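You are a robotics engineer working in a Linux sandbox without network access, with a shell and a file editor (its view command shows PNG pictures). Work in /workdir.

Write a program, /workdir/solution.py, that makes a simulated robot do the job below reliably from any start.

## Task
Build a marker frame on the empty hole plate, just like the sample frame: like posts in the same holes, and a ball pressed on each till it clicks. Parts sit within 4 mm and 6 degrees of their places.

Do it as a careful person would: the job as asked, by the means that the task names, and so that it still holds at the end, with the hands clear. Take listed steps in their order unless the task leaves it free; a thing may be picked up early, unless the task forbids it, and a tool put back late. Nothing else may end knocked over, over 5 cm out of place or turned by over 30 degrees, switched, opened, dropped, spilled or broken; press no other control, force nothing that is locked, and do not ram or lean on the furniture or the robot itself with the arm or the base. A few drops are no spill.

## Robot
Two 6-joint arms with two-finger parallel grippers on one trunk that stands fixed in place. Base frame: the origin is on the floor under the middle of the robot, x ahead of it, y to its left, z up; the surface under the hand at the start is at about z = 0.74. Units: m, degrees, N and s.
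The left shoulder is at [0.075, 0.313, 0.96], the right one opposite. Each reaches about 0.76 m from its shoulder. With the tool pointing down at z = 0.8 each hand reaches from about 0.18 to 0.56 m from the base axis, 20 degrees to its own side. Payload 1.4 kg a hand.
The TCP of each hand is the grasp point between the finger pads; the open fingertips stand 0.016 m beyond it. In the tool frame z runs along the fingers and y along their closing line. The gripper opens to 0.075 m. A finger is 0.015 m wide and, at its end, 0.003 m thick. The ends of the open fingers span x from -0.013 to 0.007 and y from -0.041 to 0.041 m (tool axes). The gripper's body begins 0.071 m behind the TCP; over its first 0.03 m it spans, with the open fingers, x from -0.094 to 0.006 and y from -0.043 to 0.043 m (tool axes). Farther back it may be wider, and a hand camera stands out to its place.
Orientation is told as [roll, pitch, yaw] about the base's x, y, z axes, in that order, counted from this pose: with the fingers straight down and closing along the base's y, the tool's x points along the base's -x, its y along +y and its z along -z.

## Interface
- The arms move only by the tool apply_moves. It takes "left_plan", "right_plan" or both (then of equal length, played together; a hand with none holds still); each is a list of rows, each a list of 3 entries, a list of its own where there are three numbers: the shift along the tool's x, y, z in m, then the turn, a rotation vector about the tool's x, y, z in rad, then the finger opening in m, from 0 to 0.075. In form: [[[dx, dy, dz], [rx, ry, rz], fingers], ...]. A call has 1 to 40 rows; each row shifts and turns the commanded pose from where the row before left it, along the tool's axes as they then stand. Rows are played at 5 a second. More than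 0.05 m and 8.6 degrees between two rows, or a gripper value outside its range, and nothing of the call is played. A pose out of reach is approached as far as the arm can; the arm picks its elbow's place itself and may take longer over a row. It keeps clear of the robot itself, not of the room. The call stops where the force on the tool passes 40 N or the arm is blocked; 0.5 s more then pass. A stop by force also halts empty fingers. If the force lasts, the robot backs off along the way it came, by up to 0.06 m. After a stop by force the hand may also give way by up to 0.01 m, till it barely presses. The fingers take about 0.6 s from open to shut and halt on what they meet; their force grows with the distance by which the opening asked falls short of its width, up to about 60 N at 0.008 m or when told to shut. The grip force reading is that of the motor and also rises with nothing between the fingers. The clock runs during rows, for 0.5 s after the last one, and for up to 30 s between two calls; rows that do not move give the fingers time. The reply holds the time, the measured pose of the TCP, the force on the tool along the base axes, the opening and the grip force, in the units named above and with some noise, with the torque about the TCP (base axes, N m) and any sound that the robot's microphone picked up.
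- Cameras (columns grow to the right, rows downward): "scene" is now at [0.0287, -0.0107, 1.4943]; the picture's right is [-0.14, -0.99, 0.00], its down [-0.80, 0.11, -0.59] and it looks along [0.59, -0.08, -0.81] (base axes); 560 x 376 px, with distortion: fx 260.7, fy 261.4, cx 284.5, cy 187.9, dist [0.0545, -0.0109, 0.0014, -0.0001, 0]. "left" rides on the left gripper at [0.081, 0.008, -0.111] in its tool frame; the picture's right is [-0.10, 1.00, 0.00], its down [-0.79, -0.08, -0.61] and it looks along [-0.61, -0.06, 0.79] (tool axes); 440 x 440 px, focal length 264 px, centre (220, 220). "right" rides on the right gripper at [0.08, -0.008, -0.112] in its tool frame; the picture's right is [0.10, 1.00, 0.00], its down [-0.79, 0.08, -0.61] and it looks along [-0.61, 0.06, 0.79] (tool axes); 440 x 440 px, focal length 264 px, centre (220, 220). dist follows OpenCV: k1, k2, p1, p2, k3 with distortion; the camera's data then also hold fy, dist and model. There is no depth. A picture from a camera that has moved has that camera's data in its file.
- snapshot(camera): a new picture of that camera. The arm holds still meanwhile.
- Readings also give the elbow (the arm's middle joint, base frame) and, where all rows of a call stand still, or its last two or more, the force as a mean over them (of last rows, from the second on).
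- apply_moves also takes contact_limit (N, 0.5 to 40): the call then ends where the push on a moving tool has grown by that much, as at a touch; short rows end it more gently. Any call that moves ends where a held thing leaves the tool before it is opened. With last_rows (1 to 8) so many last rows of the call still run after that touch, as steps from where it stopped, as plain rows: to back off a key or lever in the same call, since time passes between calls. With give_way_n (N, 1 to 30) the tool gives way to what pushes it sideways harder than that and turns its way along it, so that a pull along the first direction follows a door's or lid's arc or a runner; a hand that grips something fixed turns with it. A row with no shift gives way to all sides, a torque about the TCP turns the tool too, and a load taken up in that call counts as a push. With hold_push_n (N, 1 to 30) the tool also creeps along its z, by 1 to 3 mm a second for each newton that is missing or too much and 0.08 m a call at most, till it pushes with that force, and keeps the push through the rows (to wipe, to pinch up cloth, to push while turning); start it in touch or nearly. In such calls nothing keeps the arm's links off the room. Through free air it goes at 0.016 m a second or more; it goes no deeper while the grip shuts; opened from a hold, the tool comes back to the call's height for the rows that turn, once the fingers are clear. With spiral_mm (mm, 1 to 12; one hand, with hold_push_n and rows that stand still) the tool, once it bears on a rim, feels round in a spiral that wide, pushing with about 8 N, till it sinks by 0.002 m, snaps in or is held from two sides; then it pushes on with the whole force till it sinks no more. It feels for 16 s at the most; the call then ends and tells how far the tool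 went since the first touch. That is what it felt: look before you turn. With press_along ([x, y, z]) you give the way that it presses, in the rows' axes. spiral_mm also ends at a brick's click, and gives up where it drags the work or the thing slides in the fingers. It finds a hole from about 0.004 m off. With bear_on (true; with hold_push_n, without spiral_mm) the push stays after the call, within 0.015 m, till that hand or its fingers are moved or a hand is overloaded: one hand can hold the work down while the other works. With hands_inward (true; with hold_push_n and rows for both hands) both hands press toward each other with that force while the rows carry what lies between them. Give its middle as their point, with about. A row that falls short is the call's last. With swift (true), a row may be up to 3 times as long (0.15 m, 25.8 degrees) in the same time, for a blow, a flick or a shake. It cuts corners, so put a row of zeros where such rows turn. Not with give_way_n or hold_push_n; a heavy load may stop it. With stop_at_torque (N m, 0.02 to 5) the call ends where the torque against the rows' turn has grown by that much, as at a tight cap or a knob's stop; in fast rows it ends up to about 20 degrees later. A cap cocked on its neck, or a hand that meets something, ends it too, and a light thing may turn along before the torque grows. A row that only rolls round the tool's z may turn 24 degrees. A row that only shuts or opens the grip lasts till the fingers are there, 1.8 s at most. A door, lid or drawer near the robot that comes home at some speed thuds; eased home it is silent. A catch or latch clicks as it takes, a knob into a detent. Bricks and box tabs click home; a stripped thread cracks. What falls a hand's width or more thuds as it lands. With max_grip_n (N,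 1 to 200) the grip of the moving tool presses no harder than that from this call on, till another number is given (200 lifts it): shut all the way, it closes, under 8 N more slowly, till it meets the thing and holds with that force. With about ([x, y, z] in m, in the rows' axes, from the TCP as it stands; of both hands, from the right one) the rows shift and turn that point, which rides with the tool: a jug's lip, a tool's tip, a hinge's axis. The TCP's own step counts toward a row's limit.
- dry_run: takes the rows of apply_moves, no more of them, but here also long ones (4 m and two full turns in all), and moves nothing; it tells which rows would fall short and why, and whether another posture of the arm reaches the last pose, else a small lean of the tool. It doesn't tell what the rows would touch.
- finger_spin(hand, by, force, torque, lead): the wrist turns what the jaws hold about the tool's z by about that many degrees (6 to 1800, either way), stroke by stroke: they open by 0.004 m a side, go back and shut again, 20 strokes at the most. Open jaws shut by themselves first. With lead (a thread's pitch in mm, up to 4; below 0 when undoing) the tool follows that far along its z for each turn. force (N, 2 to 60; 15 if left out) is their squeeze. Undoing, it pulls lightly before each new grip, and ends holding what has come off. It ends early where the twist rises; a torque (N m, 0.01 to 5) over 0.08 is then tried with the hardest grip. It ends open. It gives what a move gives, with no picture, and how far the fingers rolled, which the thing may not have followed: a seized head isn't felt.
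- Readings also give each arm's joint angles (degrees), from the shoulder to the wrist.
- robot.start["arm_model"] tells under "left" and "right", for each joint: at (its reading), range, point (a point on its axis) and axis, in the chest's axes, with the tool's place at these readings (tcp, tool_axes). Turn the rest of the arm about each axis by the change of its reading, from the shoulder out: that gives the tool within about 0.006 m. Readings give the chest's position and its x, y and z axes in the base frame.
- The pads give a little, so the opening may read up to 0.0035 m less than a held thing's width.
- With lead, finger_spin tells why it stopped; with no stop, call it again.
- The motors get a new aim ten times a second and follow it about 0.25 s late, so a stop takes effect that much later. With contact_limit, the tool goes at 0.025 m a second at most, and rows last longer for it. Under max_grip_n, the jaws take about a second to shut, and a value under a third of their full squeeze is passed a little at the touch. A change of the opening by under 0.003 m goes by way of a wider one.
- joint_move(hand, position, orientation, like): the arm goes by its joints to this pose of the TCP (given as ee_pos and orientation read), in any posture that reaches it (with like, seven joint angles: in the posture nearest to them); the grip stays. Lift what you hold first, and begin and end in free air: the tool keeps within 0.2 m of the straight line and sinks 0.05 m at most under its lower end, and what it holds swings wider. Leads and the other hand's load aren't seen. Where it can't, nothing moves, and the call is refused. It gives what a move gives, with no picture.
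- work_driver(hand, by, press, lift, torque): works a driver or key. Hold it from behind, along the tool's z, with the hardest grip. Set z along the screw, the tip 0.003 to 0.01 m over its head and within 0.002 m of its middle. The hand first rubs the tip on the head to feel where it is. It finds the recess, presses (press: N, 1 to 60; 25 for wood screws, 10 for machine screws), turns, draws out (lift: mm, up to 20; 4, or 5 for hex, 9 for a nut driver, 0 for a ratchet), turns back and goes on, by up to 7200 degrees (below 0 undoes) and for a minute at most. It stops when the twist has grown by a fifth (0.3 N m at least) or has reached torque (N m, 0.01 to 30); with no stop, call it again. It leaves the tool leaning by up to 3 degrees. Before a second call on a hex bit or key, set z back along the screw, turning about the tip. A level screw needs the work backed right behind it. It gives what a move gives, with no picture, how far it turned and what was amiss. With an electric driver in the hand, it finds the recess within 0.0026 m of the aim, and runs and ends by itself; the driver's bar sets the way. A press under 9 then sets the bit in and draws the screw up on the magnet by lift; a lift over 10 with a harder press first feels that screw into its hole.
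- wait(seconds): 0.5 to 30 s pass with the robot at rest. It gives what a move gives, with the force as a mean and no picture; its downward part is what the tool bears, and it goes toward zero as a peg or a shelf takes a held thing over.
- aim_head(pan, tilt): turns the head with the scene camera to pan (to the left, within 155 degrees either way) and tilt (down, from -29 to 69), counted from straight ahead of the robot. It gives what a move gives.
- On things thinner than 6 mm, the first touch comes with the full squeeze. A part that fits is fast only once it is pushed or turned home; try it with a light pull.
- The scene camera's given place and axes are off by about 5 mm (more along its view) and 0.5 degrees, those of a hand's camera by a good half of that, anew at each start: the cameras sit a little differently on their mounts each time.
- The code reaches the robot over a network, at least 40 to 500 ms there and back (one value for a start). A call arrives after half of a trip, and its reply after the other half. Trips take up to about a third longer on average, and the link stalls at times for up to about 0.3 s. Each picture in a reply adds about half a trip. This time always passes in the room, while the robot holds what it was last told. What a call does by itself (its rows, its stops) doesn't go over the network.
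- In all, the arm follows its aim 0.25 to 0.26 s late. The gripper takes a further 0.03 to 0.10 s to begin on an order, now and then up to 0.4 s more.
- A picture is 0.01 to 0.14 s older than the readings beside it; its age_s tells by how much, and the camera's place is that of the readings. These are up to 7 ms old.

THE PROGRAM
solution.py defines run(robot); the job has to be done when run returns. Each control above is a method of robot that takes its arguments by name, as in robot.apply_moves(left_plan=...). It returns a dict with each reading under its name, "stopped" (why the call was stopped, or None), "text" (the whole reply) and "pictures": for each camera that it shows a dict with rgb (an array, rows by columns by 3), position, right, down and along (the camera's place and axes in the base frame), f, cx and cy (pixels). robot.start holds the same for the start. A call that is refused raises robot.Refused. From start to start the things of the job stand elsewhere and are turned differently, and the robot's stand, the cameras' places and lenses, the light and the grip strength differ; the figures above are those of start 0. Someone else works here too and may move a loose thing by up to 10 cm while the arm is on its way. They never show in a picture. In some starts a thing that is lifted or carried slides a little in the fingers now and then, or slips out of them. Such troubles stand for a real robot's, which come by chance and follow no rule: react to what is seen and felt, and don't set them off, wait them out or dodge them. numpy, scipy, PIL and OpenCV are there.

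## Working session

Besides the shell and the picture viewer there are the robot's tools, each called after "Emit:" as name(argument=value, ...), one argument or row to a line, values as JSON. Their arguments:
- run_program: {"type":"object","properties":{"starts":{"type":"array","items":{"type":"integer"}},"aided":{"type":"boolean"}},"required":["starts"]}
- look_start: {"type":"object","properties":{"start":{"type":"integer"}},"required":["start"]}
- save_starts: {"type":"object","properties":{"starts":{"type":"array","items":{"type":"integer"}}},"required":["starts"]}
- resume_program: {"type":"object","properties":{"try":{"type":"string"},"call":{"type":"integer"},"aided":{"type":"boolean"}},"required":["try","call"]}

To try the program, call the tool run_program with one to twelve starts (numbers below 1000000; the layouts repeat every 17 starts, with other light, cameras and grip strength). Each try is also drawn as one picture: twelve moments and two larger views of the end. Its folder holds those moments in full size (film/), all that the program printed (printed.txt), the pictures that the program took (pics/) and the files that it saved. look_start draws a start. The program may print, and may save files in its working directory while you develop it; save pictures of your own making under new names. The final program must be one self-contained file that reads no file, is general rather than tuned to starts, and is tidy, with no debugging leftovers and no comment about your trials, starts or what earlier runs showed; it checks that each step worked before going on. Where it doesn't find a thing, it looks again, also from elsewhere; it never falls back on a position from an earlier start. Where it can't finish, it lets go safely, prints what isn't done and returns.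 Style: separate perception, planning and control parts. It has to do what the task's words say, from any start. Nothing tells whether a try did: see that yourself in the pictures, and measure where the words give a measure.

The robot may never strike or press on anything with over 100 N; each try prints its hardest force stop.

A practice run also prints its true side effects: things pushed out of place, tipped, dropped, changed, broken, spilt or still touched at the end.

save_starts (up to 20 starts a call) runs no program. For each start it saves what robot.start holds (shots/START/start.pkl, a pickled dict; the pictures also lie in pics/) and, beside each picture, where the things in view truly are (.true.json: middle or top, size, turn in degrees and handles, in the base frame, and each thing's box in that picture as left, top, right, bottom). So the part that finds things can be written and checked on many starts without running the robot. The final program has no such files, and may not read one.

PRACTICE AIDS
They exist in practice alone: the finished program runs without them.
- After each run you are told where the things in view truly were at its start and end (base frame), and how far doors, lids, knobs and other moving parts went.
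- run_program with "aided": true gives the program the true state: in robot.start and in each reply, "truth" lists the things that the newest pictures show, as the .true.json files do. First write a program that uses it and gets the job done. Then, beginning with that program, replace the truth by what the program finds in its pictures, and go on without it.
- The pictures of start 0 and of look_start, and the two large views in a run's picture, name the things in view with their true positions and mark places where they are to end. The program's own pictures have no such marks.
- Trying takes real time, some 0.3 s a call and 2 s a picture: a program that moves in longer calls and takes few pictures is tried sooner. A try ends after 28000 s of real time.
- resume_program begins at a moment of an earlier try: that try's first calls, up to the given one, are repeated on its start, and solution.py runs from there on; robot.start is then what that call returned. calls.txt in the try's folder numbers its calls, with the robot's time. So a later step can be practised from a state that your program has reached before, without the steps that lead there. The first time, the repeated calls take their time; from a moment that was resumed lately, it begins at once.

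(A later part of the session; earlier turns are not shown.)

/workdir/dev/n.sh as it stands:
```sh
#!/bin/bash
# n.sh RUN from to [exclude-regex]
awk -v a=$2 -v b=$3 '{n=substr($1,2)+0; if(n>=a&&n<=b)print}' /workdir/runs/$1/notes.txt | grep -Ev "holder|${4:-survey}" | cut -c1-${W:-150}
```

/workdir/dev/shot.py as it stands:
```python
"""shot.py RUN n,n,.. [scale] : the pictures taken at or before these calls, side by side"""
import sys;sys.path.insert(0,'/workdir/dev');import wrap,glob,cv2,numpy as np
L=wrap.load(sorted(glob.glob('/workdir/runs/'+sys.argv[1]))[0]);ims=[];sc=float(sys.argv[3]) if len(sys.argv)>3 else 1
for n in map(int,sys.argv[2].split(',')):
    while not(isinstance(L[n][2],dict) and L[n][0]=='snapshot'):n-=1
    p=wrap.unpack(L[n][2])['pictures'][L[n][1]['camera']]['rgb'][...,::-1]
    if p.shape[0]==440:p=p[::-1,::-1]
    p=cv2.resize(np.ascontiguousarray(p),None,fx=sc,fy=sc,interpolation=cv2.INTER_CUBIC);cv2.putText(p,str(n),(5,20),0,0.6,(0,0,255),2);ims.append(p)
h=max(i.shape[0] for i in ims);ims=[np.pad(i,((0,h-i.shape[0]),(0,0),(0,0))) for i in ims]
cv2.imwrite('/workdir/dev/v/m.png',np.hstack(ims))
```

```bash
cd /workdir; W=190 dev/n.sh 039_start650 196 400 'steer|survey|chi|inspect|plate [0-9]' | head -110; grep -n "SEARCH\|MOVE\|head shift" runs/039_start650/notes.txt | awk -F'[][]' '$2>400' | cut -c1-120
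```

```text
[196]l drag [13.01 10.85  1.95] [ 2.25 -2.28  1.6   5.92 -2.72  2.07] [11.   1.3 -2.6] 
[197]l drag [10.32 10.07  2.74] [ 2.66 -2.33  1.48  7.35 -3.98  2.42] [ 8.4  3.6 -0.7] 
[205] PLATE MOVED [13.81 17.35  0.  ] -0.85 
[205] MOVE 1 s@[582.3 276.4 755. ] short post at A1 53.00 24.95 True None 
[207] study 1.08 1.00 s@[581.5 278.5 755. ] 
[207] study 0.94 0.42 s@[612.  244.5 746.5]ax[-0.65  0.76 -0.  ] 
[209]l at 0.97 s@[579.4 281.5 755. ] [ 3.04 -3.1  -0.92] 
[213]l at 0.94 s@[579.8 280.5 755. ] [ 2.23 -2.31 -0.63] 
[213]l gripping [16.36  0.17 20.89] [-0.8  0.  -0.6] 
[214]l gripped  F=[ 0.  0. -1.] w=11.6 
[217] refit 0.71 
[217]l held [-0.07 -0.15 -0.04] size cue z 0.31 view 72.99 
[219] WIDE REFIT 0.32 [-2.27  3.04 -5.99] 0.98 
[219] refit 0.32 
[219] !! the short post has slipped
[224]l SET DOWN s@[380.   0. 755.] 0.04 
[226] refit 0.94 
[226]l held [0.04 0.03 0.02] size cue z 0.09 view 72.67 
[227]l down [ 2.53 -0.52 -1.69]  F=[-0. -0. -0.] w=11.6 
[246] MOVE 1 l@[494.5 239.5 760. ] long post at C3 30.00 1.00 True None 
[248] study 1.10 1.00 l@[489.2 236.2 760. ] 
[248] study 1.00 0.44 l@[533.2 224.3 766.5]ax[-0.96  0.27 -0.  ] 
[250]l at 0.97 l@[488. 236. 760.] [ 0.57 -0.11 -0.52] 
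[250]l gripping [26.39 -0.04 51.46] [-0.5  -0.   -0.87] 
[251]l gripped  F=[-0. -2.  0.] w=11.6 
[254] refit 1.00 
[254]l held [ 0.23 -0.18  0.05] size cue z 2.83 view 44.19 
[256] refit 1.00 
[256]l held [ 0.07 -0.08  0.01] size cue z 2.65 view 44.51 
[258] refit 1.00 
[258]l held [0.04 0.01 0.01] size cue z 2.49 view 44.95 
[258]       truth [('hole p', [0.637, 0.053, 0.75], 0), ('long p', [0.584, 0.08, 0.813], 0)] thought [0.5899, 0.0836, 0.8145] 
[259]l dipped [-0.95  0.68 -2.49]  F=[-2.  1.  2.] w=11.6 
[260] refit 1.00 
[260]l held [0.03 0.02 0.01] size cue z 2.61 view 43.79 
[260]l gap [-0.89  0.05 13.31]  F=[-2.  1.  2.] w=11.6 
[261]l pushed 5 [-2.15  0.56 -5.5 ]  F=[ 0. -1.  8.] w=11.6 
[262] refit 1.00 
[262]l held [-0.03 -0.04 -0.01] size cue z 2.57 view 43.50 
[262]l gap [-0.97 -0.04 13.23]  F=[ 0. -1.  8.] w=11.6 
[262]       truth [('hole p', [0.637, 0.053, 0.75], 0), ('long p', [0.581, 0.081, 0.803], 1)] thought [0.5863, 0.085, 0.8002] 
[262] refit 1.00 
[262]l held [ 0.62  0.14 -2.36] size cue z 0.78 view 43.50 
[265] refit 1.00 
[265]l held [ 0.06 -0.09  0.01] size cue z 2.16 view 43.29 
[267] refit 1.00 
[267]l held [0.07 0.05 0.02] size cue z 1.99 view 44.07 
[272] refit 1.00 
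[272]l held [-0.02 -0.06 -0.01] size cue z 1.95 view 44.96 
[274] refit 1.00 
[274]l held [-0.01  0.01 -0.  ] size cue z 1.99 view 44.70 
[274]       truth [('hole p', [0.637, 0.053, 0.75], 0), ('long p', [0.585, 0.08, 0.808], 0)] thought [0.589, 0.0846, 0.8107] 
[275]l dipped [ -0.52   0.02 -10.49]  F=[ 1. -2.  0.] w=11.6 
[276] refit 0.92 
[276]l held [-0.12  0.06 -0.03] size cue z 1.24 view 43.71 
[276]l gap [-0.73  0.18  4.73]  F=[ 1. -2.  0.] w=11.6 
[278]l pushed 4 [-2.3   1.07 -3.36]  F=[-1.  0.  6.] w=11.6 
[280] refit 0.84 
[280]l held [-0.41 -0.12 -0.12] size cue z 1.85 view 43.73 
[280]l gap [-0.27 -0.06  0.58]  F=[-1.  2. -0.] w=11.6 
[280]       truth [('hole p', [0.637, 0.053, 0.75], 0), ('long p', [0.584, 0.081, 0.788], 1)] thought [0.5881, 0.0848, 0.7909] 
[287] MOVE -1 s@[380.   0. 755.] short post at A1 57.00 40.61 True None 
[289] study 1.10 1.00 s@[382.9   0.4 755. ] 
[289] study 0.94 0.48 s@[413.4  31.  746.5]ax[-0.69 -0.72 -0.  ] 
[291]r at 1.00 s@[372.4 -10.2 755. ] [13.06 12.85 -3.48] 
[296]r at 1.00 s@[365.9 -15.3 755. ] [19.38 19.27 -3.58] 
[298]r at 0.92 s@[367.  -14.3 755. ] [18.26 18.11 -3.53] 
[298]r gripping [16.73  0.16 20.05] [-0.85 -0.   -0.53] 
[299]r gripped  F=[-1. -1. -0.] w=11.2 
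[302] refit 0.88 
[302]r held [0.79 0.17 0.25] size cue z 1.97 view 75.60 
[304] refit 0.80 
[304]r held [-0.01  0.12 -0.01] size cue z 1.82 view 76.46 
[306] refit 0.80 
[306]r held [-0.12  0.03 -0.04] size cue z 1.59 view 77.34 
[306]       truth [('hole p', [0.637, 0.053, 0.75], 0), ('short ', [0.684, -0.016, 0.799], 1)] thought [0.6943, -0.0102, 0.8] 
[307]r dipped [ 0.22  0.28 -2.35]  F=[-2.  0.  0.] w=11.2 
[308] refit 0.80 
[308]r held [0.1  0.02 0.03] size cue z 1.84 view 76.14 
[308]r gap [ 0.03  0.34 13.13]  F=[-2.  0.  0.] w=11.2 
[309]r STOPPED stopped in row 5 (right hand): the arm was blocked; the commanded pose is now the measured one t: 516.5 left_ee_pos: [0.2668, 0.3946, 0.9573] left_orientation: [-0.4, -3.0, 9.
[309]r pushed 5 [-0.5  -0.16 -2.27]  F=[1. 1. 1.] w=11.2 
[310] refit 0.80 
[310]r held [-0.1   0.01 -0.03] size cue z 1.79 view 76.24 
[310]r gap [ 0.03  0.31 13.32]  F=[1. 1. 1.] w=11.2 
[310]       truth [('hole p', [0.637, 0.053, 0.75], 0), ('short ', [0.682, -0.017, 0.785], 0)] thought [0.6907, -0.0124, 0.7854] 
[310] refit 0.88 
[310]r held [ 2.24 -0.37 -6.67] size cue z 0.10 view 76.24 
[314] refit 0.76 
[314]r held [ 0.34 -0.06  0.12] size cue z 0.50 view 75.52 
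[316] refit 0.88 
[316]r held [-0.12 -0.1  -0.03] size cue z 0.36 view 77.41 
[317]r CREEP [ 0.03  2.07 -1.24  0.69  0.03  0.07] 
[319]r CREEP [ 0.02  0.37 -0.78 -0.68  0.17 -0.06] 
[322]r CREEP [-0.02 -0.37  0.62 -0.79 -0.07 -0.01] 
[323] refit 0.80 
[323]r held [-0.05  0.08 -0.02] size cue z 0.31 view 76.82 
[325]r CREEP [ 0.02 -0.33  0.47 -0.51  0.02  0.02] 
[328] refit 0.76 
[328]r held [0.02 0.04 0.  ] size cue z 0.28 view 77.28 
[328]       truth [('hole p', [0.637, 0.053, 0.75], 0), ('short ', [0.689, -0.015, 0.791], 1)] thought [0.6939, -0.0103, 0.7944] 
[329]r dipped [-0.77 -0.26 -0.93]  F=[-0. -0.  1.] w=11.2 
[330] refit 0.88 
[330]r held [ 0.1  -0.05  0.04] size cue z 0.45 view 76.72 
[330]r gap [-0.16  0.4  14.63]  F=[-0. -0.  1.] w=11.2 
[331]r STOPPED stopped in row 4 (right hand): the arm was blocked; the commanded pose is now the measured one t: 538.2 left_ee_pos: [0.2668, 0.3946, 0.9573] left_orientation: [-0.4, -3.0, 9.
[331]r pushed 5 [-1.47 -0.73 -1.26]  F=[0. 0. 0.] w=11.2 
[332] refit 0.88 
[332]r held [-0.1   0.03 -0.03] size cue z 0.33 view 76.82 
[332]r gap [ 0.28  0.57 14.73]  F=[0. 0. 0.] w=11.2 
558:[422] SEARCH 
560:[447] MOVE 1 b@[468.  -2. 760.] ball at D3 25.00 1.43 True None 
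637:[486] SEARCH 
639:[511] MOVE -1 b@[ 585.5 -232.5  760. ] ball at C3 51.00 12.30 True None 
814:[588] SEARCH 
816:[613] MOVE -1 b@[ 521.5 -271.   760. ] ball at A3 45.00 8.82 True None 
883:[647] SEARCH 
885:[672] MOVE 1 b@[ 490. -226.  760.] ball at D1 48.00 5.94 True None 
935:[709] SEARCH 
```

```bash
cd /workdir; W=220 dev/n.sh 039_start650 332 446 'steer|chi|inspect|plate [0-9]|refit|held' | head -50; python3 dev/shot.py 039_start650 219,332,356 1.0; grep -n "SEARCH" -A1 runs/039_start650/notes.txt | tail -2 | cut -c1-200
```

```text
[332]r gap [ 0.28  0.57 14.73]  F=[0. 0. 0.] w=11.2 
[332]       truth [('hole p', [0.637, 0.053, 0.75], 0), ('short ', [0.688, -0.015, 0.785], 0)] thought [0.6914, -0.0121, 0.787] 
[336] !! the right arm does not reach
[338] !! the right arm finds no way
[341]r SET DOWN s@[380.   0. 755.] 0.00 
[343] !! the right arm finds no way
[343] !! the right arm finds no way
[344] survey 1 s@[690.9 -27.3 766.5]ax[0.67 0.74 0.  ] b@[470.   2. 760.] b@[ 458.8 -129.3  772. ] b@[ 437.5 -386.   760. ] b@[ 639. -182.  760.] b@[ 687. -103.  760.] 
[344] SEARCH 
[356] !! the right arm finds no way
[363] survey 2 s@[688.1 -27.3 766.5]ax[0.81 0.59 0.  ] b@[470.   2. 760.] b@[ 584.5 -230.   760. ] b@[ 514. -262.  760.] b@[ 484. -218.  760.] b@[ 688.5 -176.   760. ] b@[ 458.8 -129.7  772. ] 
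[363] MOVE 1 b@[ 458.8 -129.7  772. ] ball at B2 42.00 3.97 True None 
[365] settle 774.27 3.58 -2.27 margin 37.08 
[365] study 1.00 0.76 b@[ 465.  -131.2  772. ] 
[367]l at 0.32 b@[ 464.8 -132.8  772. ] [-0.98  1.28  0.35] 
[367] !! the ball has moved
[375] survey 2 s@[688.1 -27.3 766.5]ax[0.81 0.59 0.  ] b@[470.   2. 760.] b@[ 584.5 -230.   760. ] b@[ 514. -262.  760.] b@[ 484. -218.  760.] b@[ 688.5 -176.   760. ] b@[ 488.3 -143.   772. ] 
[375] MOVE 1 b@[ 488.3 -143.   772. ] ball at B2 42.00 3.98 True None 
[377] settle 774.22 3.60 -2.22 margin 39.30 
[377] study 1.00 0.69 b@[ 492.1 -144.6  772. ] 
[379]l at 0.68 b@[ 487.9 -140.9  772. ] [ 4.65 -4.81 -1.57] 
[383]l at 0.71 b@[ 487.4 -141.1  772. ] [ 4.8  -5.   -1.55] 
[383] settle 770.34 3.06 1.66 margin 111.25 
[383]l gripping [-0.26 -0.38  4.43] [-0.67  0.   -0.74] 
[384]l gripped  F=[ 0. -0.  0.] w=22.7 
[387] post 1.00 [-0.01 -0.28 -0.01] 
[389] post 0.89 [-0.83  0.27 -0.01] 
[393] post 1.00 [-1.4   0.53 -0.03] 
[396] post 0.91 [-0.89  0.25 -0.01] 
[398] post 0.97 [-1.18  0.35 -0.02] 
[400] post 0.97 [-1.25  0.58 -0.02] 
[400]       truth [('hole p', [0.637, 0.053, 0.75], 0), ('medium', [0.634, 0.032, 0.779], 0), ('marker', [0.632, 0.033, 0.836], 0)] thought [0.6392, 0.036, 0.84] 
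[401]l dipped [-0.08 -0.34 -1.62]  F=[-1.  1.  1.] w=22.7 
[402] post 0.91 [-0.52  0.07 -0.01] 
[402]l gap [-0.74  0.49  8.57]  F=[-1.  1.  1.] w=22.7 
[403]l pushed 5 [-1.21 -0.23 -4.99]  F=[-1.  1.  7.] w=22.7 
[404] post 0.94 [-0.94  0.35 -0.01] 
[404]l gap [-0.46  0.19  8.4 ]  F=[-1.  1.  7.] w=22.7 
[404]       truth [('hole p', [0.637, 0.053, 0.75], 0), ('medium', [0.634, 0.032, 0.779], 0), ('marker', [0.631, 0.033, 0.829], 1)] thought [0.6367, 0.0364, 0.8281] 
[407] post 1.00 [-0.87  0.18 -0.01] 
[409] post 0.89 [-0.77  0.2  -0.02] 
[411] post 0.91 [-0.73  0.11 -0.01] 
[411]       truth [('hole p', [0.637, 0.053, 0.75], 0), ('medium', [0.634, 0.032, 0.779], 0), ('marker', [0.634, 0.031, 0.833], 0)] thought [0.6397, 0.0364, 0.8377] 
[412]l dipped [-0.13 -0.98 -2.94]  F=[-2.  0.  1.] w=22.6 
[413] post 0.89 [-1.06 -0.75 -0.02] 
[413]l gap [0.66 0.52 6.64]  F=[-2.  0.  1.] w=22.6 
[414]l STOPPED stopped in row 5 (left hand): the arm was blocked; the commanded pose is now the measured one t: 672.7 left_ee_pos: [0.6292, 0.0284, 0.8394] left_orientation: [-2.0, -45.0, -24.0] left_force: [0.4, -0.1, 1
[414]l pushed 9 [-2.68  1.17 -6.5 ]  F=[ 0. -0.  2.] w=22.6 snap
[414]       truth [('hole p', [0.637, 0.053, 0.75], 0), ('medium', [0.632, 0.032, 0.779], 3), ('marker', [0.631, 0.033, 0.82], 1)] thought [0.6362, 0.0374, 0.8233] 
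[422] survey 2 s@[688.1 -26.8 766.5]ax[0.81 0.59 0.  ] b@[470.   2. 760.] b@[ 584.5 -230.   760. ] b@[ 514. -262.  760.] b@[ 484. -218.  760.] b@[ 690. -176.  760.] 
935:[709] SEARCH 
936-[734] survey 2 b@[ 689.5 -174.   760. ] s@[681.9 -31.2 766.5]ax[0.5  0.87 0.  ] m@[828.5 -96.6 746.5]ax[-0.91  0.41  0.  ] s@[698.8 -21.8 766.5]ax[0.67 0.74 0.  ] l@[594.5 -24.5 760. ] 
```

View /workdir/dev/v/m.png

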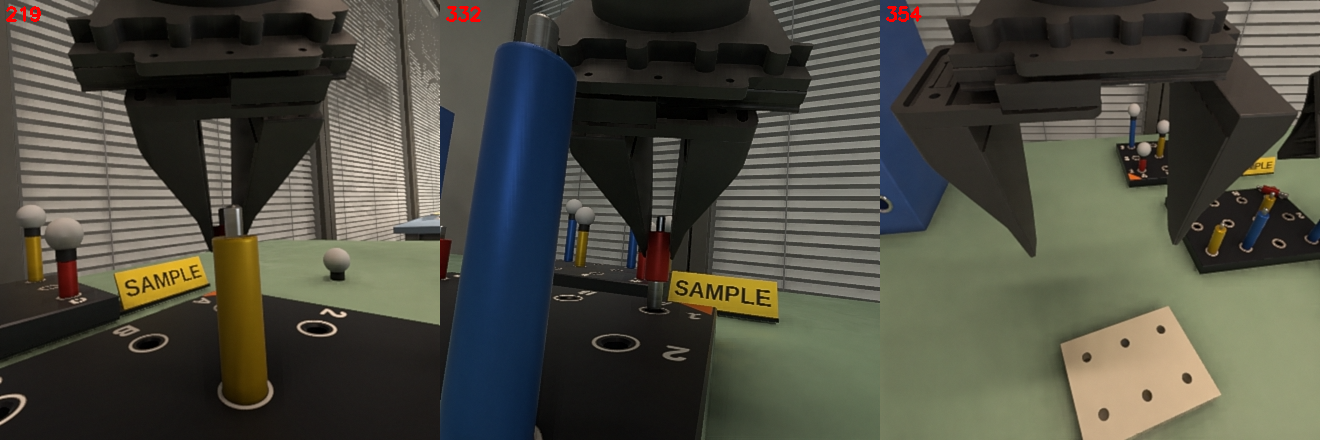

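```bash
cd /workdir; grep -h "drag" runs/039_start650/notes.txt | cut -c1-130; grep -h "MOVE " runs/039_start{599,616,633,650}/notes.txt | grep -v "ball at [BCD]\|ball at A3" | cut -c1-110; sed -n 1,145p src/p1_kin.py | grep -n -A6 "JOINT_RANGE =\|def in_range\|def inverse\|def joints"
```

```text
[84]l drag [36.32 20.52  1.12] [ 0.18 -0.87  1.   -0.6   0.1   0.13] [ 3.9 -1.3 -0.1] 
[85]l drag [36.03 20.19  1.15] [ 0.54 -1.51  2.12 -0.69  0.31  0.38] [ 3.7 -0.9  2.5] 
[86]l drag [34.27 19.57  1.28] [ 0.84 -1.2   0.88  1.58 -0.04  0.79] [ 5.4 -1.4  1.3] 
[87]l drag [33.67 18.31  1.69] [ 1.18 -1.78  1.67  2.46 -0.6   1.31] [ 6.9 -0.8  0.4] 
[88]l drag [32.52 17.89  1.82] [ 1.64 -2.06  1.55  4.47 -1.38  1.74] [ 8.9 -1.7 -0.9] 
[89]l drag [31.4  16.9   2.42] [ 2.12 -2.27  1.21  7.07 -2.44  2.2 ] [12.7 -1.1 -2.3] 
[90]l drag [28.71 15.82  3.22] [ 2.64 -2.76  1.85  8.47 -3.63  2.43] [11.2 -0.6 -4.1] 
[91]l drag [19.52 13.28  6.38] [ 2.83 -2.12  1.39  9.04 -4.84  2.79] [10.5  1.5 -2.4] 
[92]l drag [16.51 12.28  6.92] [ 3.27 -1.9   1.7   9.27 -5.79  3.14] [10.9  1.8 -2. ] 
[93]l drag [13.43 10.42  7.4 ] [ 3.71 -1.8   2.39  9.12 -6.7   3.5 ] [11.9  1.9 -0.6] 
[94]l drag [8.22 7.93 7.82] [ 3.94 -1.24  2.28  9.3  -7.89  3.97] [11.8  1.6 -1.4] 
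[95]l drag [7.35 6.8  7.46] [ 4.24 -0.97  2.62  9.28 -8.89  4.08] [12.5  3.7  1.4] 
[150]l drag [10.33 18.07  1.45] [ 0.15 -0.15 -0.32  0.02  0.09  0.18] [ 0.6 -0.2 -0.8] 
[151]l drag [ 9.81 17.13  1.07] [ 0.51 -0.1  -0.4   0.04  0.34  0.55] [0.1 1.7 0.4] 
[152]l drag [ 9.14 15.81  1.09] [ 0.8  -0.04 -0.41 -0.02 -0.05  1.13] [ 0.   1.7 -1. ] 
[153]l drag [ 8.28 14.95  1.02] [ 1.16  0.11 -0.6  -0.01 -0.87  1.51] [-0.1  2.8 -0.8] 
[154]l drag [ 7.54 13.59  1.13] [ 1.58  0.28 -0.79 -0.02 -1.96  1.92] [-0.3  3.  -1.7] 
[155]l drag [ 6.95 12.04  1.28] [ 1.98  0.47 -0.99  0.04 -3.58  2.39] [ 1.2  4.9 -0.7] 
[156]l drag [ 6.47 11.6   1.08] [ 2.45  0.68 -1.29  0.12 -4.91  2.88] [ 0.1  6.  -0.4] 
[191]l drag [16.24 15.45  1.08] [ 0.16 -0.72  0.71 -0.47  0.11  0.13] [ 0.7 -0.3  0.1] 
[192]l drag [16.19 14.81  1.21] [ 0.51 -1.27  1.73 -0.6   0.33  0.45] [ 3.5 -0.1  2.4] 
[193]l drag [15.01 13.66  1.4 ] [ 0.76 -1.3   1.38  0.84 -0.2   0.91] [3.4 0.  1.2] 
[194]l drag [14.4  13.05  1.33] [ 1.25 -1.58  1.42  2.26 -0.56  1.28] [6.8 0.  0.6] 
[195]l drag [13.41 12.19  1.48] [ 1.72 -1.83  1.31  4.08 -1.54  1.58] [ 6.2  0.7 -1.7] 
[196]l drag [13.01 10.85  1.95] [ 2.25 -2.28  1.6   5.92 -2.72  2.07] [11.   1.3 -2.6] 
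[197]l drag [10.32 10.07  2.74] [ 2.66 -2.33  1.48  7.35 -3.98  2.42] [ 8.4  3.6 -0.7] 
[58] MOVE 1 m@[429. 264. 760.] medium post at B2 42.00 3.70 True [-0.04 -0.02  0.  ] 
[105] MOVE 1 s@[541. 287. 755.] short post at A1 53.00 24.79 True None 
[141] MOVE 1 m@[468.5 316.  760. ] medium post at D3 25.00 1.40 True None 
[169] MOVE 1 s@[582.3 275.9 755. ] short post at D1 42.00 4.03 True None 
[204] MOVE 1 l@[484.5 279.5 760. ] long post at A3 39.00 2.64 True None 
[231] MOVE 1 l@[488.5 236.  760. ] long post at C3 30.00 1.00 True None 
[268] MOVE 1 b@[ 461.3 -129.7  772. ] ball at A1 55.00 21.39 True None 
[71] MOVE 1 m@[427.  263.5 760. ] medium post at B2 42.00 3.76 True [-0.04 -0.02  0.  ] 
[120] MOVE 1 s@[541.1 287.  755. ] short post at A1 53.00 24.83 True None 
[147] MOVE 1 m@[467. 316. 760.] medium post at D3 25.00 1.47 True None 
[175] MOVE 1 s@[578.8 274.4 755. ] short post at D1 42.00 4.12 True None 
[203] MOVE 1 l@[478.5 275.  760. ] long post at A3 39.00 2.68 True None 
[242] MOVE 1 l@[491.5 237.5 760. ] long post at C3 30.00 1.00 True None 
[267] MOVE 1 b@[ 459.3 -133.3  772. ] ball at A1 55.00 21.48 True None 
[277] MOVE 1 b@[ 522.7 -149.   772. ] ball at A1 55.00 21.48 True None 
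[54] MOVE 1 m@[427. 264. 760.] medium post at B2 42.00 3.70 True [-0.04 -0.02  0.  ] 
[119] MOVE 1 l@[477.  275.5 760. ] long post at C3 25.00 1.54 True [-0.02  0.    0.  ] 
[160] MOVE 1 s@[580.9 276.4 755. ] short post at A1 53.00 26.09 True None 
[193] MOVE 1 l@[489.  236.5 760. ] long post at A3 39.00 2.34 True [-0.01 -0.02  0.  ] 
[229] MOVE 1 s@[542.1 288.5 755. ] short post at D1 39.00 4.08 True None 
[281] MOVE 1 m@[468.  317.5 760. ] medium post at D3 25.00 1.20 True None 
[317] MOVE 1 b@[ 464.5 -131.8  772. ] ball at A1 55.00 21.50 True None 
[57] MOVE 1 m@[432.  267.5 760. ] medium post at B2 42.00 3.72 True [-0.04 -0.02  0.  ] 
[103] MOVE 1 m@[470.5 319.5 760. ] medium post at D3 25.00 1.46 True None 
[128] MOVE 1 l@[486.5 281.5 760. ] long post at A3 39.00 2.62 True [-0.01 -0.02  0.  ] 
[164] MOVE 1 s@[544.6 290.5 755. ] short post at D1 42.00 4.32 True [-0.02 -0.02  0.  ] 
[205] MOVE 1 s@[582.3 276.4 755. ] short post at A1 53.00 24.95 True None 
[246] MOVE 1 l@[494.5 239.5 760. ] long post at C3 30.00 1.00 True None 
[287] MOVE -1 s@[380.   0. 755.] short post at A1 57.00 40.61 True None 
13:JOINT_RANGE = np.array([[-100, -15, 34, -80, 12, -110], [110, 100, 166, 82, 168, 110]]) * DEG
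14-
15-
16-def tool_rotation(tilt, yaw):
17-    """Fingers closing level, leaning by tilt so that they point along yaw."""
18-    return turn_about(Z, yaw) @ turn_about(Y, -np.asarray(tilt)) @ TOOL_DOWN
19-
--
46:def inverse(pose, side):
47-    """Joint angles for tool poses; NaN where the arm is too short."""
48-    wrist = pose.pos - pose.rot @ WRIST_TO_TCP - shoulder_of(side)
49-    swing = np.arctan2(wrist[..., Y], wrist[..., X])
50-    rot = turn_about(Z, -swing) @ pose.rot
51-    pitch = np.arctan2(rot[..., X, Z], rot[..., Z, Z]) % (2 * np.pi)
52-    yaw = np.arcsin(np.clip(-rot[..., Y, Z], -1, 1))
--
65:def in_range(q, slack=0.0):
66-    return np.all((q > JOINT_RANGE[0] - slack) & (q < JOINT_RANGE[1] + slack), axis=-1)
67-
68-
69-def jacobian(q, side, point):
70-    """How a point of the tool frame moves, and the tool turns, with each joint."""
71-    step = 1e-5
--
139:    def joints(self, pose):
140-        true = inverse(self.mount.inverse() @ pose @ self.flange.inverse(), self.side)
141-        return true - self.joint_errors(true - self.joint_errors(true))
142-
143-
```

```bash
cd /workdir; wc -l src/*.py; cat src/p0_head.py src/p1_kin.py
```

```text
   256 src/p0_head.py
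   143 src/p1_kin.py
   835 src/p2_see.py
   350 src/p3_plan.py
   185 src/p3b_choice.py
   237 src/p4_ctrl.py
   641 src/p5_job.py
  2647 total
"""Build a marker frame on the empty hole plate, like the sample frame.

The head camera tells roughly where things are.  The hand cameras measure them
exactly; the white rings of the plate also show how far each hand truly is
from where its motors say.  Every part is then picked, measured in the fingers,
lined up over its hole or stud and pressed home, and the result is looked at.

Sections: geometry, things, kinematics, perception, planning, control, the job.
Lengths are in metres and angles in radians.
"""
from dataclasses import dataclass, field, replace
from functools import cached_property, lru_cache, partial

import cv2
import numpy as np
from scipy.optimize import least_squares, linear_sum_assignment
from scipy.spatial.transform import Rotation

# =============================================================================
# Geometry
# =============================================================================

MM = 0.001
DEG = np.pi / 180
UP = np.array([0.0, 0.0, 1.0])
X, Y, Z = range(3)


def score_of(scored):
    return scored[0]


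def norm(v):
    return np.linalg.norm(v, axis=-1)


def unit(v):
    return v / np.maximum(norm(v), 1e-12)[..., None]


def dot(a, b):
    return np.sum(a * b, axis=-1)


def ramp(value, low, high):
    """0 at low, 1 at high, level beyond them."""
    return np.clip((value - low) / (high - low), 0, 1)


def angle_between(a, b):
    return np.arccos(np.clip(dot(unit(a), unit(b)), -1, 1))


def heading(angle):
    """Level unit vectors at these angles from the x axis."""
    angle = np.asarray(angle, float)
    return np.stack([np.cos(angle), np.sin(angle), np.zeros_like(angle)], -1)


def turn(vector):
    return Rotation.from_rotvec(vector).as_matrix()


def turn_vector(matrix):
    return Rotation.from_matrix(matrix).as_rotvec()


def turn_about(axis, angle):
    """Rotation matrices about one coordinate axis, for any array of angles."""
    angle = np.asarray(angle, float)
    j, k = (axis + 1) % 3, (axis + 2) % 3
    matrix = np.zeros(angle.shape + (3, 3))
    matrix[..., axis, axis] = 1
    matrix[..., j, j] = matrix[..., k, k] = np.cos(angle)
    matrix[..., k, j] = np.sin(angle)
    matrix[..., j, k] = -np.sin(angle)
    return matrix


def turn_between(a, b):
    """The smallest rotation that takes direction a to direction b."""
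    return turn(unit(np.cross(a, b)) * angle_between(a, b))


def across(axis):
    """Two unit vectors at right angles to the axis and to each other."""
    one = unit(np.cross([0.0, 1.0, 0.0] if abs(axis[Y]) < 0.9 else UP, axis))
    return one, np.cross(axis, one)


def grid_of(*ranges):
    """All combinations of the given values, one to a row."""
    return np.stack(np.meshgrid(*ranges, indexing="ij"), -1).reshape(-1, len(ranges))


def spread(reach, step):
    count = int(round(reach / step))
    return np.arange(-count, count + 1) * step


@dataclass(frozen=True)
class Pose:
    """A rigid placement, or an array of them."""
    rot: np.ndarray
    pos: np.ndarray

    def __matmul__(self, other):
        return Pose(self.rot @ other.rot, self.place(other.pos))

    def __getitem__(self, index):
        return Pose(self.rot[index], self.pos[index])

    def place(self, points):
        return self.pos + np.einsum("...ij,...j->...i", self.rot, points)

    def place_all(self, points):
        """Every point under every pose."""
        return self.pos[..., None, :] + points @ np.swapaxes(self.rot, -1, -2)

    def inverse(self):
        back = np.swapaxes(self.rot, -1, -2)
        return Pose(back, -np.einsum("...ij,...j->...i", back, self.pos))

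    def shifted(self, shift):
        pos = self.pos + shift
        return Pose(np.broadcast_to(self.rot, pos.shape + (3,)), pos)

    def turned(self, rot, about):
        return Pose(rot @ self.rot, about + rot @ (self.pos - about))

    @property
    def yaw(self):
        return np.arctan2(self.rot[..., Y, X], self.rot[..., X, X])


def level_pose(x, y, z, yaw):
    return Pose(turn_about(Z, yaw), np.stack(np.broadcast_arrays(x, y, z), -1).astype(float))


# =============================================================================
# Things
# =============================================================================

TABLE_Z = 0.74
PLATE_Z = TABLE_Z + 20 * MM
WORK_AREA = np.array([[0.21, -0.53], [0.93, 0.53]])

# The plate's frame lies on its top, amid the holes, x along the lettered side.
HOLE_PITCH = 50 * MM
HOLES = np.array([[i - 1.5, j - 1, 0] for j in range(3) for i in range(4)]) * HOLE_PITCH
HOLE_NAMES = [letter + digit for digit in "123" for letter in "ABCD"]
RING_RADIUS = 7.28 * MM
PLATE_MIDDLE = np.array([-5, -4, 0]) * MM
PLATE_HALF = np.array([101, 76]) * MM
CORNER_MARK = np.array([-96.5, -72, 0]) * MM
HOLDER_HALF = np.array([64, 47]) * MM
HOLDER_NESTS = grid_of([-42, 0, 42], [-25, 25], [0]) * MM
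PEG_HOLDER_Z, HOLE_HOLDER_Z = TABLE_Z + 12 * MM, TABLE_Z + 20 * MM

STUD_LENGTH, STUD_RADIUS = 9 * MM, 2.5 * MM
SOCKET_RADIUS = 7 * MM


@dataclass(frozen=True)
class Kind:
    """A sort of part.  Its origin is a post's shoulder or a ball's middle."""
    name: str
    colour: str
    radius: float
    body: float      # length of the coloured body above the origin
    below: float     # from the origin down to the foot's or socket's end
    stroke: float    # how far it travels from first entering to being home

    @property
    def above(self):
        return self.body + STUD_LENGTH if self.body else self.radius


BALL = Kind("ball", "pale", 12 * MM, 0.0, 20 * MM, STUD_LENGTH)
POSTS = tuple(Kind(name + " post", colour, 6.5 * MM, body * MM, 15 * MM, 15 * MM)
              for name, colour, body in
              (("short", "red", 26), ("medium", "yellow", 44), ("long", "blue", 62)))

# The ways in which a ball may rest: on its socket, on sphere and socket, or on the sphere alone.
LYING_BALL_TILT = 73 * DEG
BALL_TILTS = np.r_[0, np.repeat([LYING_BALL_TILT, *np.array([90, 105, 120, 135, 150, 170]) * DEG], 60)]
BALL_AXES = (heading(np.arange(len(BALL_TILTS)) * 6 * DEG) * np.sin(BALL_TILTS)[:, None]
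             + UP * np.cos(BALL_TILTS)[:, None])


@dataclass(frozen=True, eq=False)
class Part:
    kind: Kind
    origin: np.ndarray
    axis: np.ndarray = field(default_factory=UP.copy)
    votes: np.ndarray = 0.0    # of a ball: what the looks so far say for each of BALL_AXES

    def at(self, height):
        return self.origin + height * self.axis

    def moved(self, pose):
        return Part(self.kind, pose.place(self.origin), pose.rot @ self.axis)

    @property
    def middle(self):
        return self.at(self.kind.body / 2)

    @property
    def tip(self):
        """The end that goes first into the hole or onto the stud."""
        return self.at(-self.kind.below)

    @property
    def tilt(self):
        return angle_between(self.axis, UP)

    @property
    def upright(self):
        return self.tilt < 20 * DEG


def seated(kind, plate, hole, post_kind=None):
    """A part as it sits when home: a post in the hole, or a ball on that post."""
    height = post_kind.body + BALL.below if kind is BALL else 0.0
    return Part(kind, HOLES[hole] + height * UP).moved(plate)


def covers(pose, half, points, margin=0.0):
    """Whether points lie over the rectangle of this half size about the pose."""
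    local = pose.inverse().place(points)
    return np.all(np.abs(local[..., :2]) < half + margin, axis=-1)


def plate_middle(plate):
    return Pose(plate.rot, plate.place(PLATE_MIDDLE))


# The fingers in the tool frame: wedges with one edge along z.
FINGER_TIP = np.array([4.5, 1.5, 16.0]) * MM   # y counts from the inner face
FINGER_NEAR_X = 7 * MM
FINGER_Z = np.array([-70, -48, -6, 8, 16]) * MM
FINGER_FAR_X = np.array([-76, -54, -17, -7, 1]) * MM
FINGER_THICKNESS = np.array([24, 22.5, 6.5, 4, 3]) * MM
FULL_OPENING = 75 * MM


def inside_hand(points, opening, margin):
    """Whether points of the tool frame lie in the fingers or the gripper's body."""
    x, y, z = points[..., X], np.abs(points[..., Y]) - opening / 2, points[..., Z]
    finger = ((z < FINGER_Z[-1] + margin) & (y > -margin)
              & (y < np.interp(z, FINGER_Z, FINGER_THICKNESS) + margin)
              & (x > np.interp(z, FINGER_Z, FINGER_FAR_X) - margin))
    body = (z < -58 * MM) & (np.abs(points[..., Y]) < max(opening / 2 + 28 * MM, 48 * MM))
    return (finger | body) & (x < FINGER_NEAR_X + margin) & (x > -0.1)


# =============================================================================
# Kinematics
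# =============================================================================

SIDES = {"left": 1, "right": -1}
TOOL_DOWN = np.diag([-1.0, 1.0, -1.0])
SHOULDER = np.array([0.06, 0.3, 0.96])
SHOULDER_OFFSET, UPPER_ARM, WRIST = 0.02, 0.264, 0.0742
FOREARM, FOREARM_BEND = np.hypot(0.245, 0.06), np.arctan2(0.06, 0.245)
WRIST_TO_TCP = np.array([0.044, 0.0, 0.1661])
JOINTS = np.arange(6)
SHOULDER_JOINT, WRIST_PITCH, WRIST_YAW = 1, 3, 4
JOINT_RANGE = np.array([[-100, -15, 34, -80, 12, -110], [110, 100, 166, 82, 168, 110]]) * DEG


def tool_rotation(tilt, yaw):
    """Fingers closing level, leaning by tilt so that they point along yaw."""
    return turn_about(Z, yaw) @ turn_about(Y, -np.asarray(tilt)) @ TOOL_DOWN


def shoulder_of(side):
    return SHOULDER * [1, side, 1]


def bearing(side, point):
    """Direction of a point as seen from the shoulder."""
    offset = point - shoulder_of(side)
    return np.arctan2(offset[..., Y], offset[..., X])


def forward(q, side):
    """Tool pose for joint angles (the wrist's yaw reads 90 degrees when straight)."""
    upper = q[..., 1]
    fore = upper + q[..., 2] - FOREARM_BEND
    pitch = q[..., 1:4].sum(-1)
    out = (SHOULDER_OFFSET + UPPER_ARM * np.sin(upper) + FOREARM * np.sin(fore)
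           + WRIST * np.sin(pitch))
    high = UPPER_ARM * np.cos(upper) + FOREARM * np.cos(fore) + WRIST * np.cos(pitch)
    swing = -side * q[..., 0]
    rot = (turn_about(Z, swing) @ turn_about(Y, pitch)
           @ turn_about(X, -side * (q[..., 4] - np.pi / 2)) @ turn_about(Z, -side * q[..., 5]))
    wrist = shoulder_of(side) + heading(swing) * out[..., None] + UP * high[..., None]
    return Pose(rot, wrist + rot @ WRIST_TO_TCP)


def inverse(pose, side):
    """Joint angles for tool poses; NaN where the arm is too short."""
    wrist = pose.pos - pose.rot @ WRIST_TO_TCP - shoulder_of(side)
    swing = np.arctan2(wrist[..., Y], wrist[..., X])
    rot = turn_about(Z, -swing) @ pose.rot
    pitch = np.arctan2(rot[..., X, Z], rot[..., Z, Z]) % (2 * np.pi)
    yaw = np.arcsin(np.clip(-rot[..., Y, Z], -1, 1))
    roll = np.arctan2(rot[..., Y, X], rot[..., Y, Y])
    out = norm(wrist[..., :2]) - SHOULDER_OFFSET - WRIST * np.sin(pitch)
    high = wrist[..., Z] - WRIST * np.cos(pitch)
    cosine = (out ** 2 + high ** 2 - UPPER_ARM ** 2 - FOREARM ** 2) / (2 * UPPER_ARM * FOREARM)
    bend = np.arccos(np.where(np.abs(cosine) <= 1, cosine, np.nan))
    upper = np.arctan2(out, high) - np.arctan2(FOREARM * np.sin(bend),
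                                               UPPER_ARM + FOREARM * np.cos(bend))
    elbow = bend + FOREARM_BEND
    return np.stack([-side * swing, upper, elbow, pitch - upper - elbow,
                     np.pi / 2 - side * yaw, -side * roll], -1)


def in_range(q, slack=0.0):
    return np.all((q > JOINT_RANGE[0] - slack) & (q < JOINT_RANGE[1] + slack), axis=-1)


def jacobian(q, side, point):
    """How a point of the tool frame moves, and the tool turns, with each joint."""
    step = 1e-5
    here, there = forward(q, side), forward(q + step * np.eye(6), side)
    return np.vstack([(there.place(point) - here.place(point)).T,
                      turn_vector(there.rot @ here.rot.T).T]) / step


def blend(q, joint_doubt, pose, turn_doubt, side):
    """The joint angles that agree best with rough ones and with a reading of the tool's pose."""
    here = forward(q, side)
    doubt = np.repeat([0.08 * MM, turn_doubt], 3)
    slopes = jacobian(q, side, np.zeros(3)) / doubt[:, None]
    miss = np.concatenate([pose.pos - here.pos, turn_vector(pose.rot @ here.rot.T)]) / doubt
    return q + np.linalg.solve(slopes.T @ slopes + np.eye(6) / joint_doubt ** 2, slopes.T @ miss)


def weight_torques(q):
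    """Rough torques (N m) of the arm's own weight on its six joints."""
    upper = np.sin(q[..., 1])
    fore = np.sin(q[..., 1] + q[..., 2] - FOREARM_BEND)
    pitch, yaw = q[..., 1:4].sum(-1), q[..., 4] - np.pi / 2
    wrist = np.sin(pitch) * (0.87 + 0.62 * np.cos(yaw))
    elbow = wrist + 4.9 * fore
    none = np.zeros_like(upper)
    return np.stack([none, elbow + 8.3 * upper, elbow, wrist,
                     0.62 * np.cos(pitch) * np.sin(yaw), none], -1)


def sliding_lag(q):
    """How far the aims lie ahead of joints that slide back, and of joints that slide forth."""
    load = np.abs(weight_torques(q)) * [0, 1, 0, 0, 0, 0]
    return (([0.6, 0.6, 1.4, 1.35, 1.1, 0.9] + 0.14 * load) * DEG,
            ([0.6, 0.5, 0.85, 1.45, 1.05, 0.85] + 0.11 * load) * DEG)


@dataclass(frozen=True)
class ArmModel:
    """How the true tool pose follows from what the motors read."""
    side: int
    values: np.ndarray

    # Joint zeros, sag per N m, the shoulder's shift and lean, the tool's shift and turn.
    SPREAD = np.concatenate([np.array([0.6, 0.6, 0.5, 2.2, 1.8, 2.0]) * DEG,
                             np.array([0.04, 0.08, 0.25, 0.25]) * DEG,
                             np.array([7, 4, 2.5]) * MM, np.array([0.4, 0.4]) * DEG,
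                             np.full(3, 1.0 * MM), np.full(3, 0.25 * DEG)])

    @classmethod
    def typical(cls, side):
        values = np.zeros(len(cls.SPREAD))
        values[6:10] = np.array([0.02, 0.07, 0.35, 0.3]) * DEG
        values[13:15] = np.array([0.4 * side, -0.7]) * DEG
        return cls(side, values)

    @cached_property
    def mount(self):
        rot, shoulder = turn([*self.values[13:15], 0]), shoulder_of(self.side)
        return Pose(rot, shoulder - rot @ shoulder + self.values[10:13])

    @cached_property
    def flange(self):
        return Pose(turn(self.values[18:21]), self.values[15:18])

    def joint_errors(self, q):
        return self.values[:6] + weight_torques(q) * np.r_[0, self.values[6:10], 0]

    def pose(self, q):
        return self.mount @ forward(q + self.joint_errors(q), self.side) @ self.flange

    def joints(self, pose):
        true = inverse(self.mount.inverse() @ pose @ self.flange.inverse(), self.side)
        return true - self.joint_errors(true - self.joint_errors(true))
```

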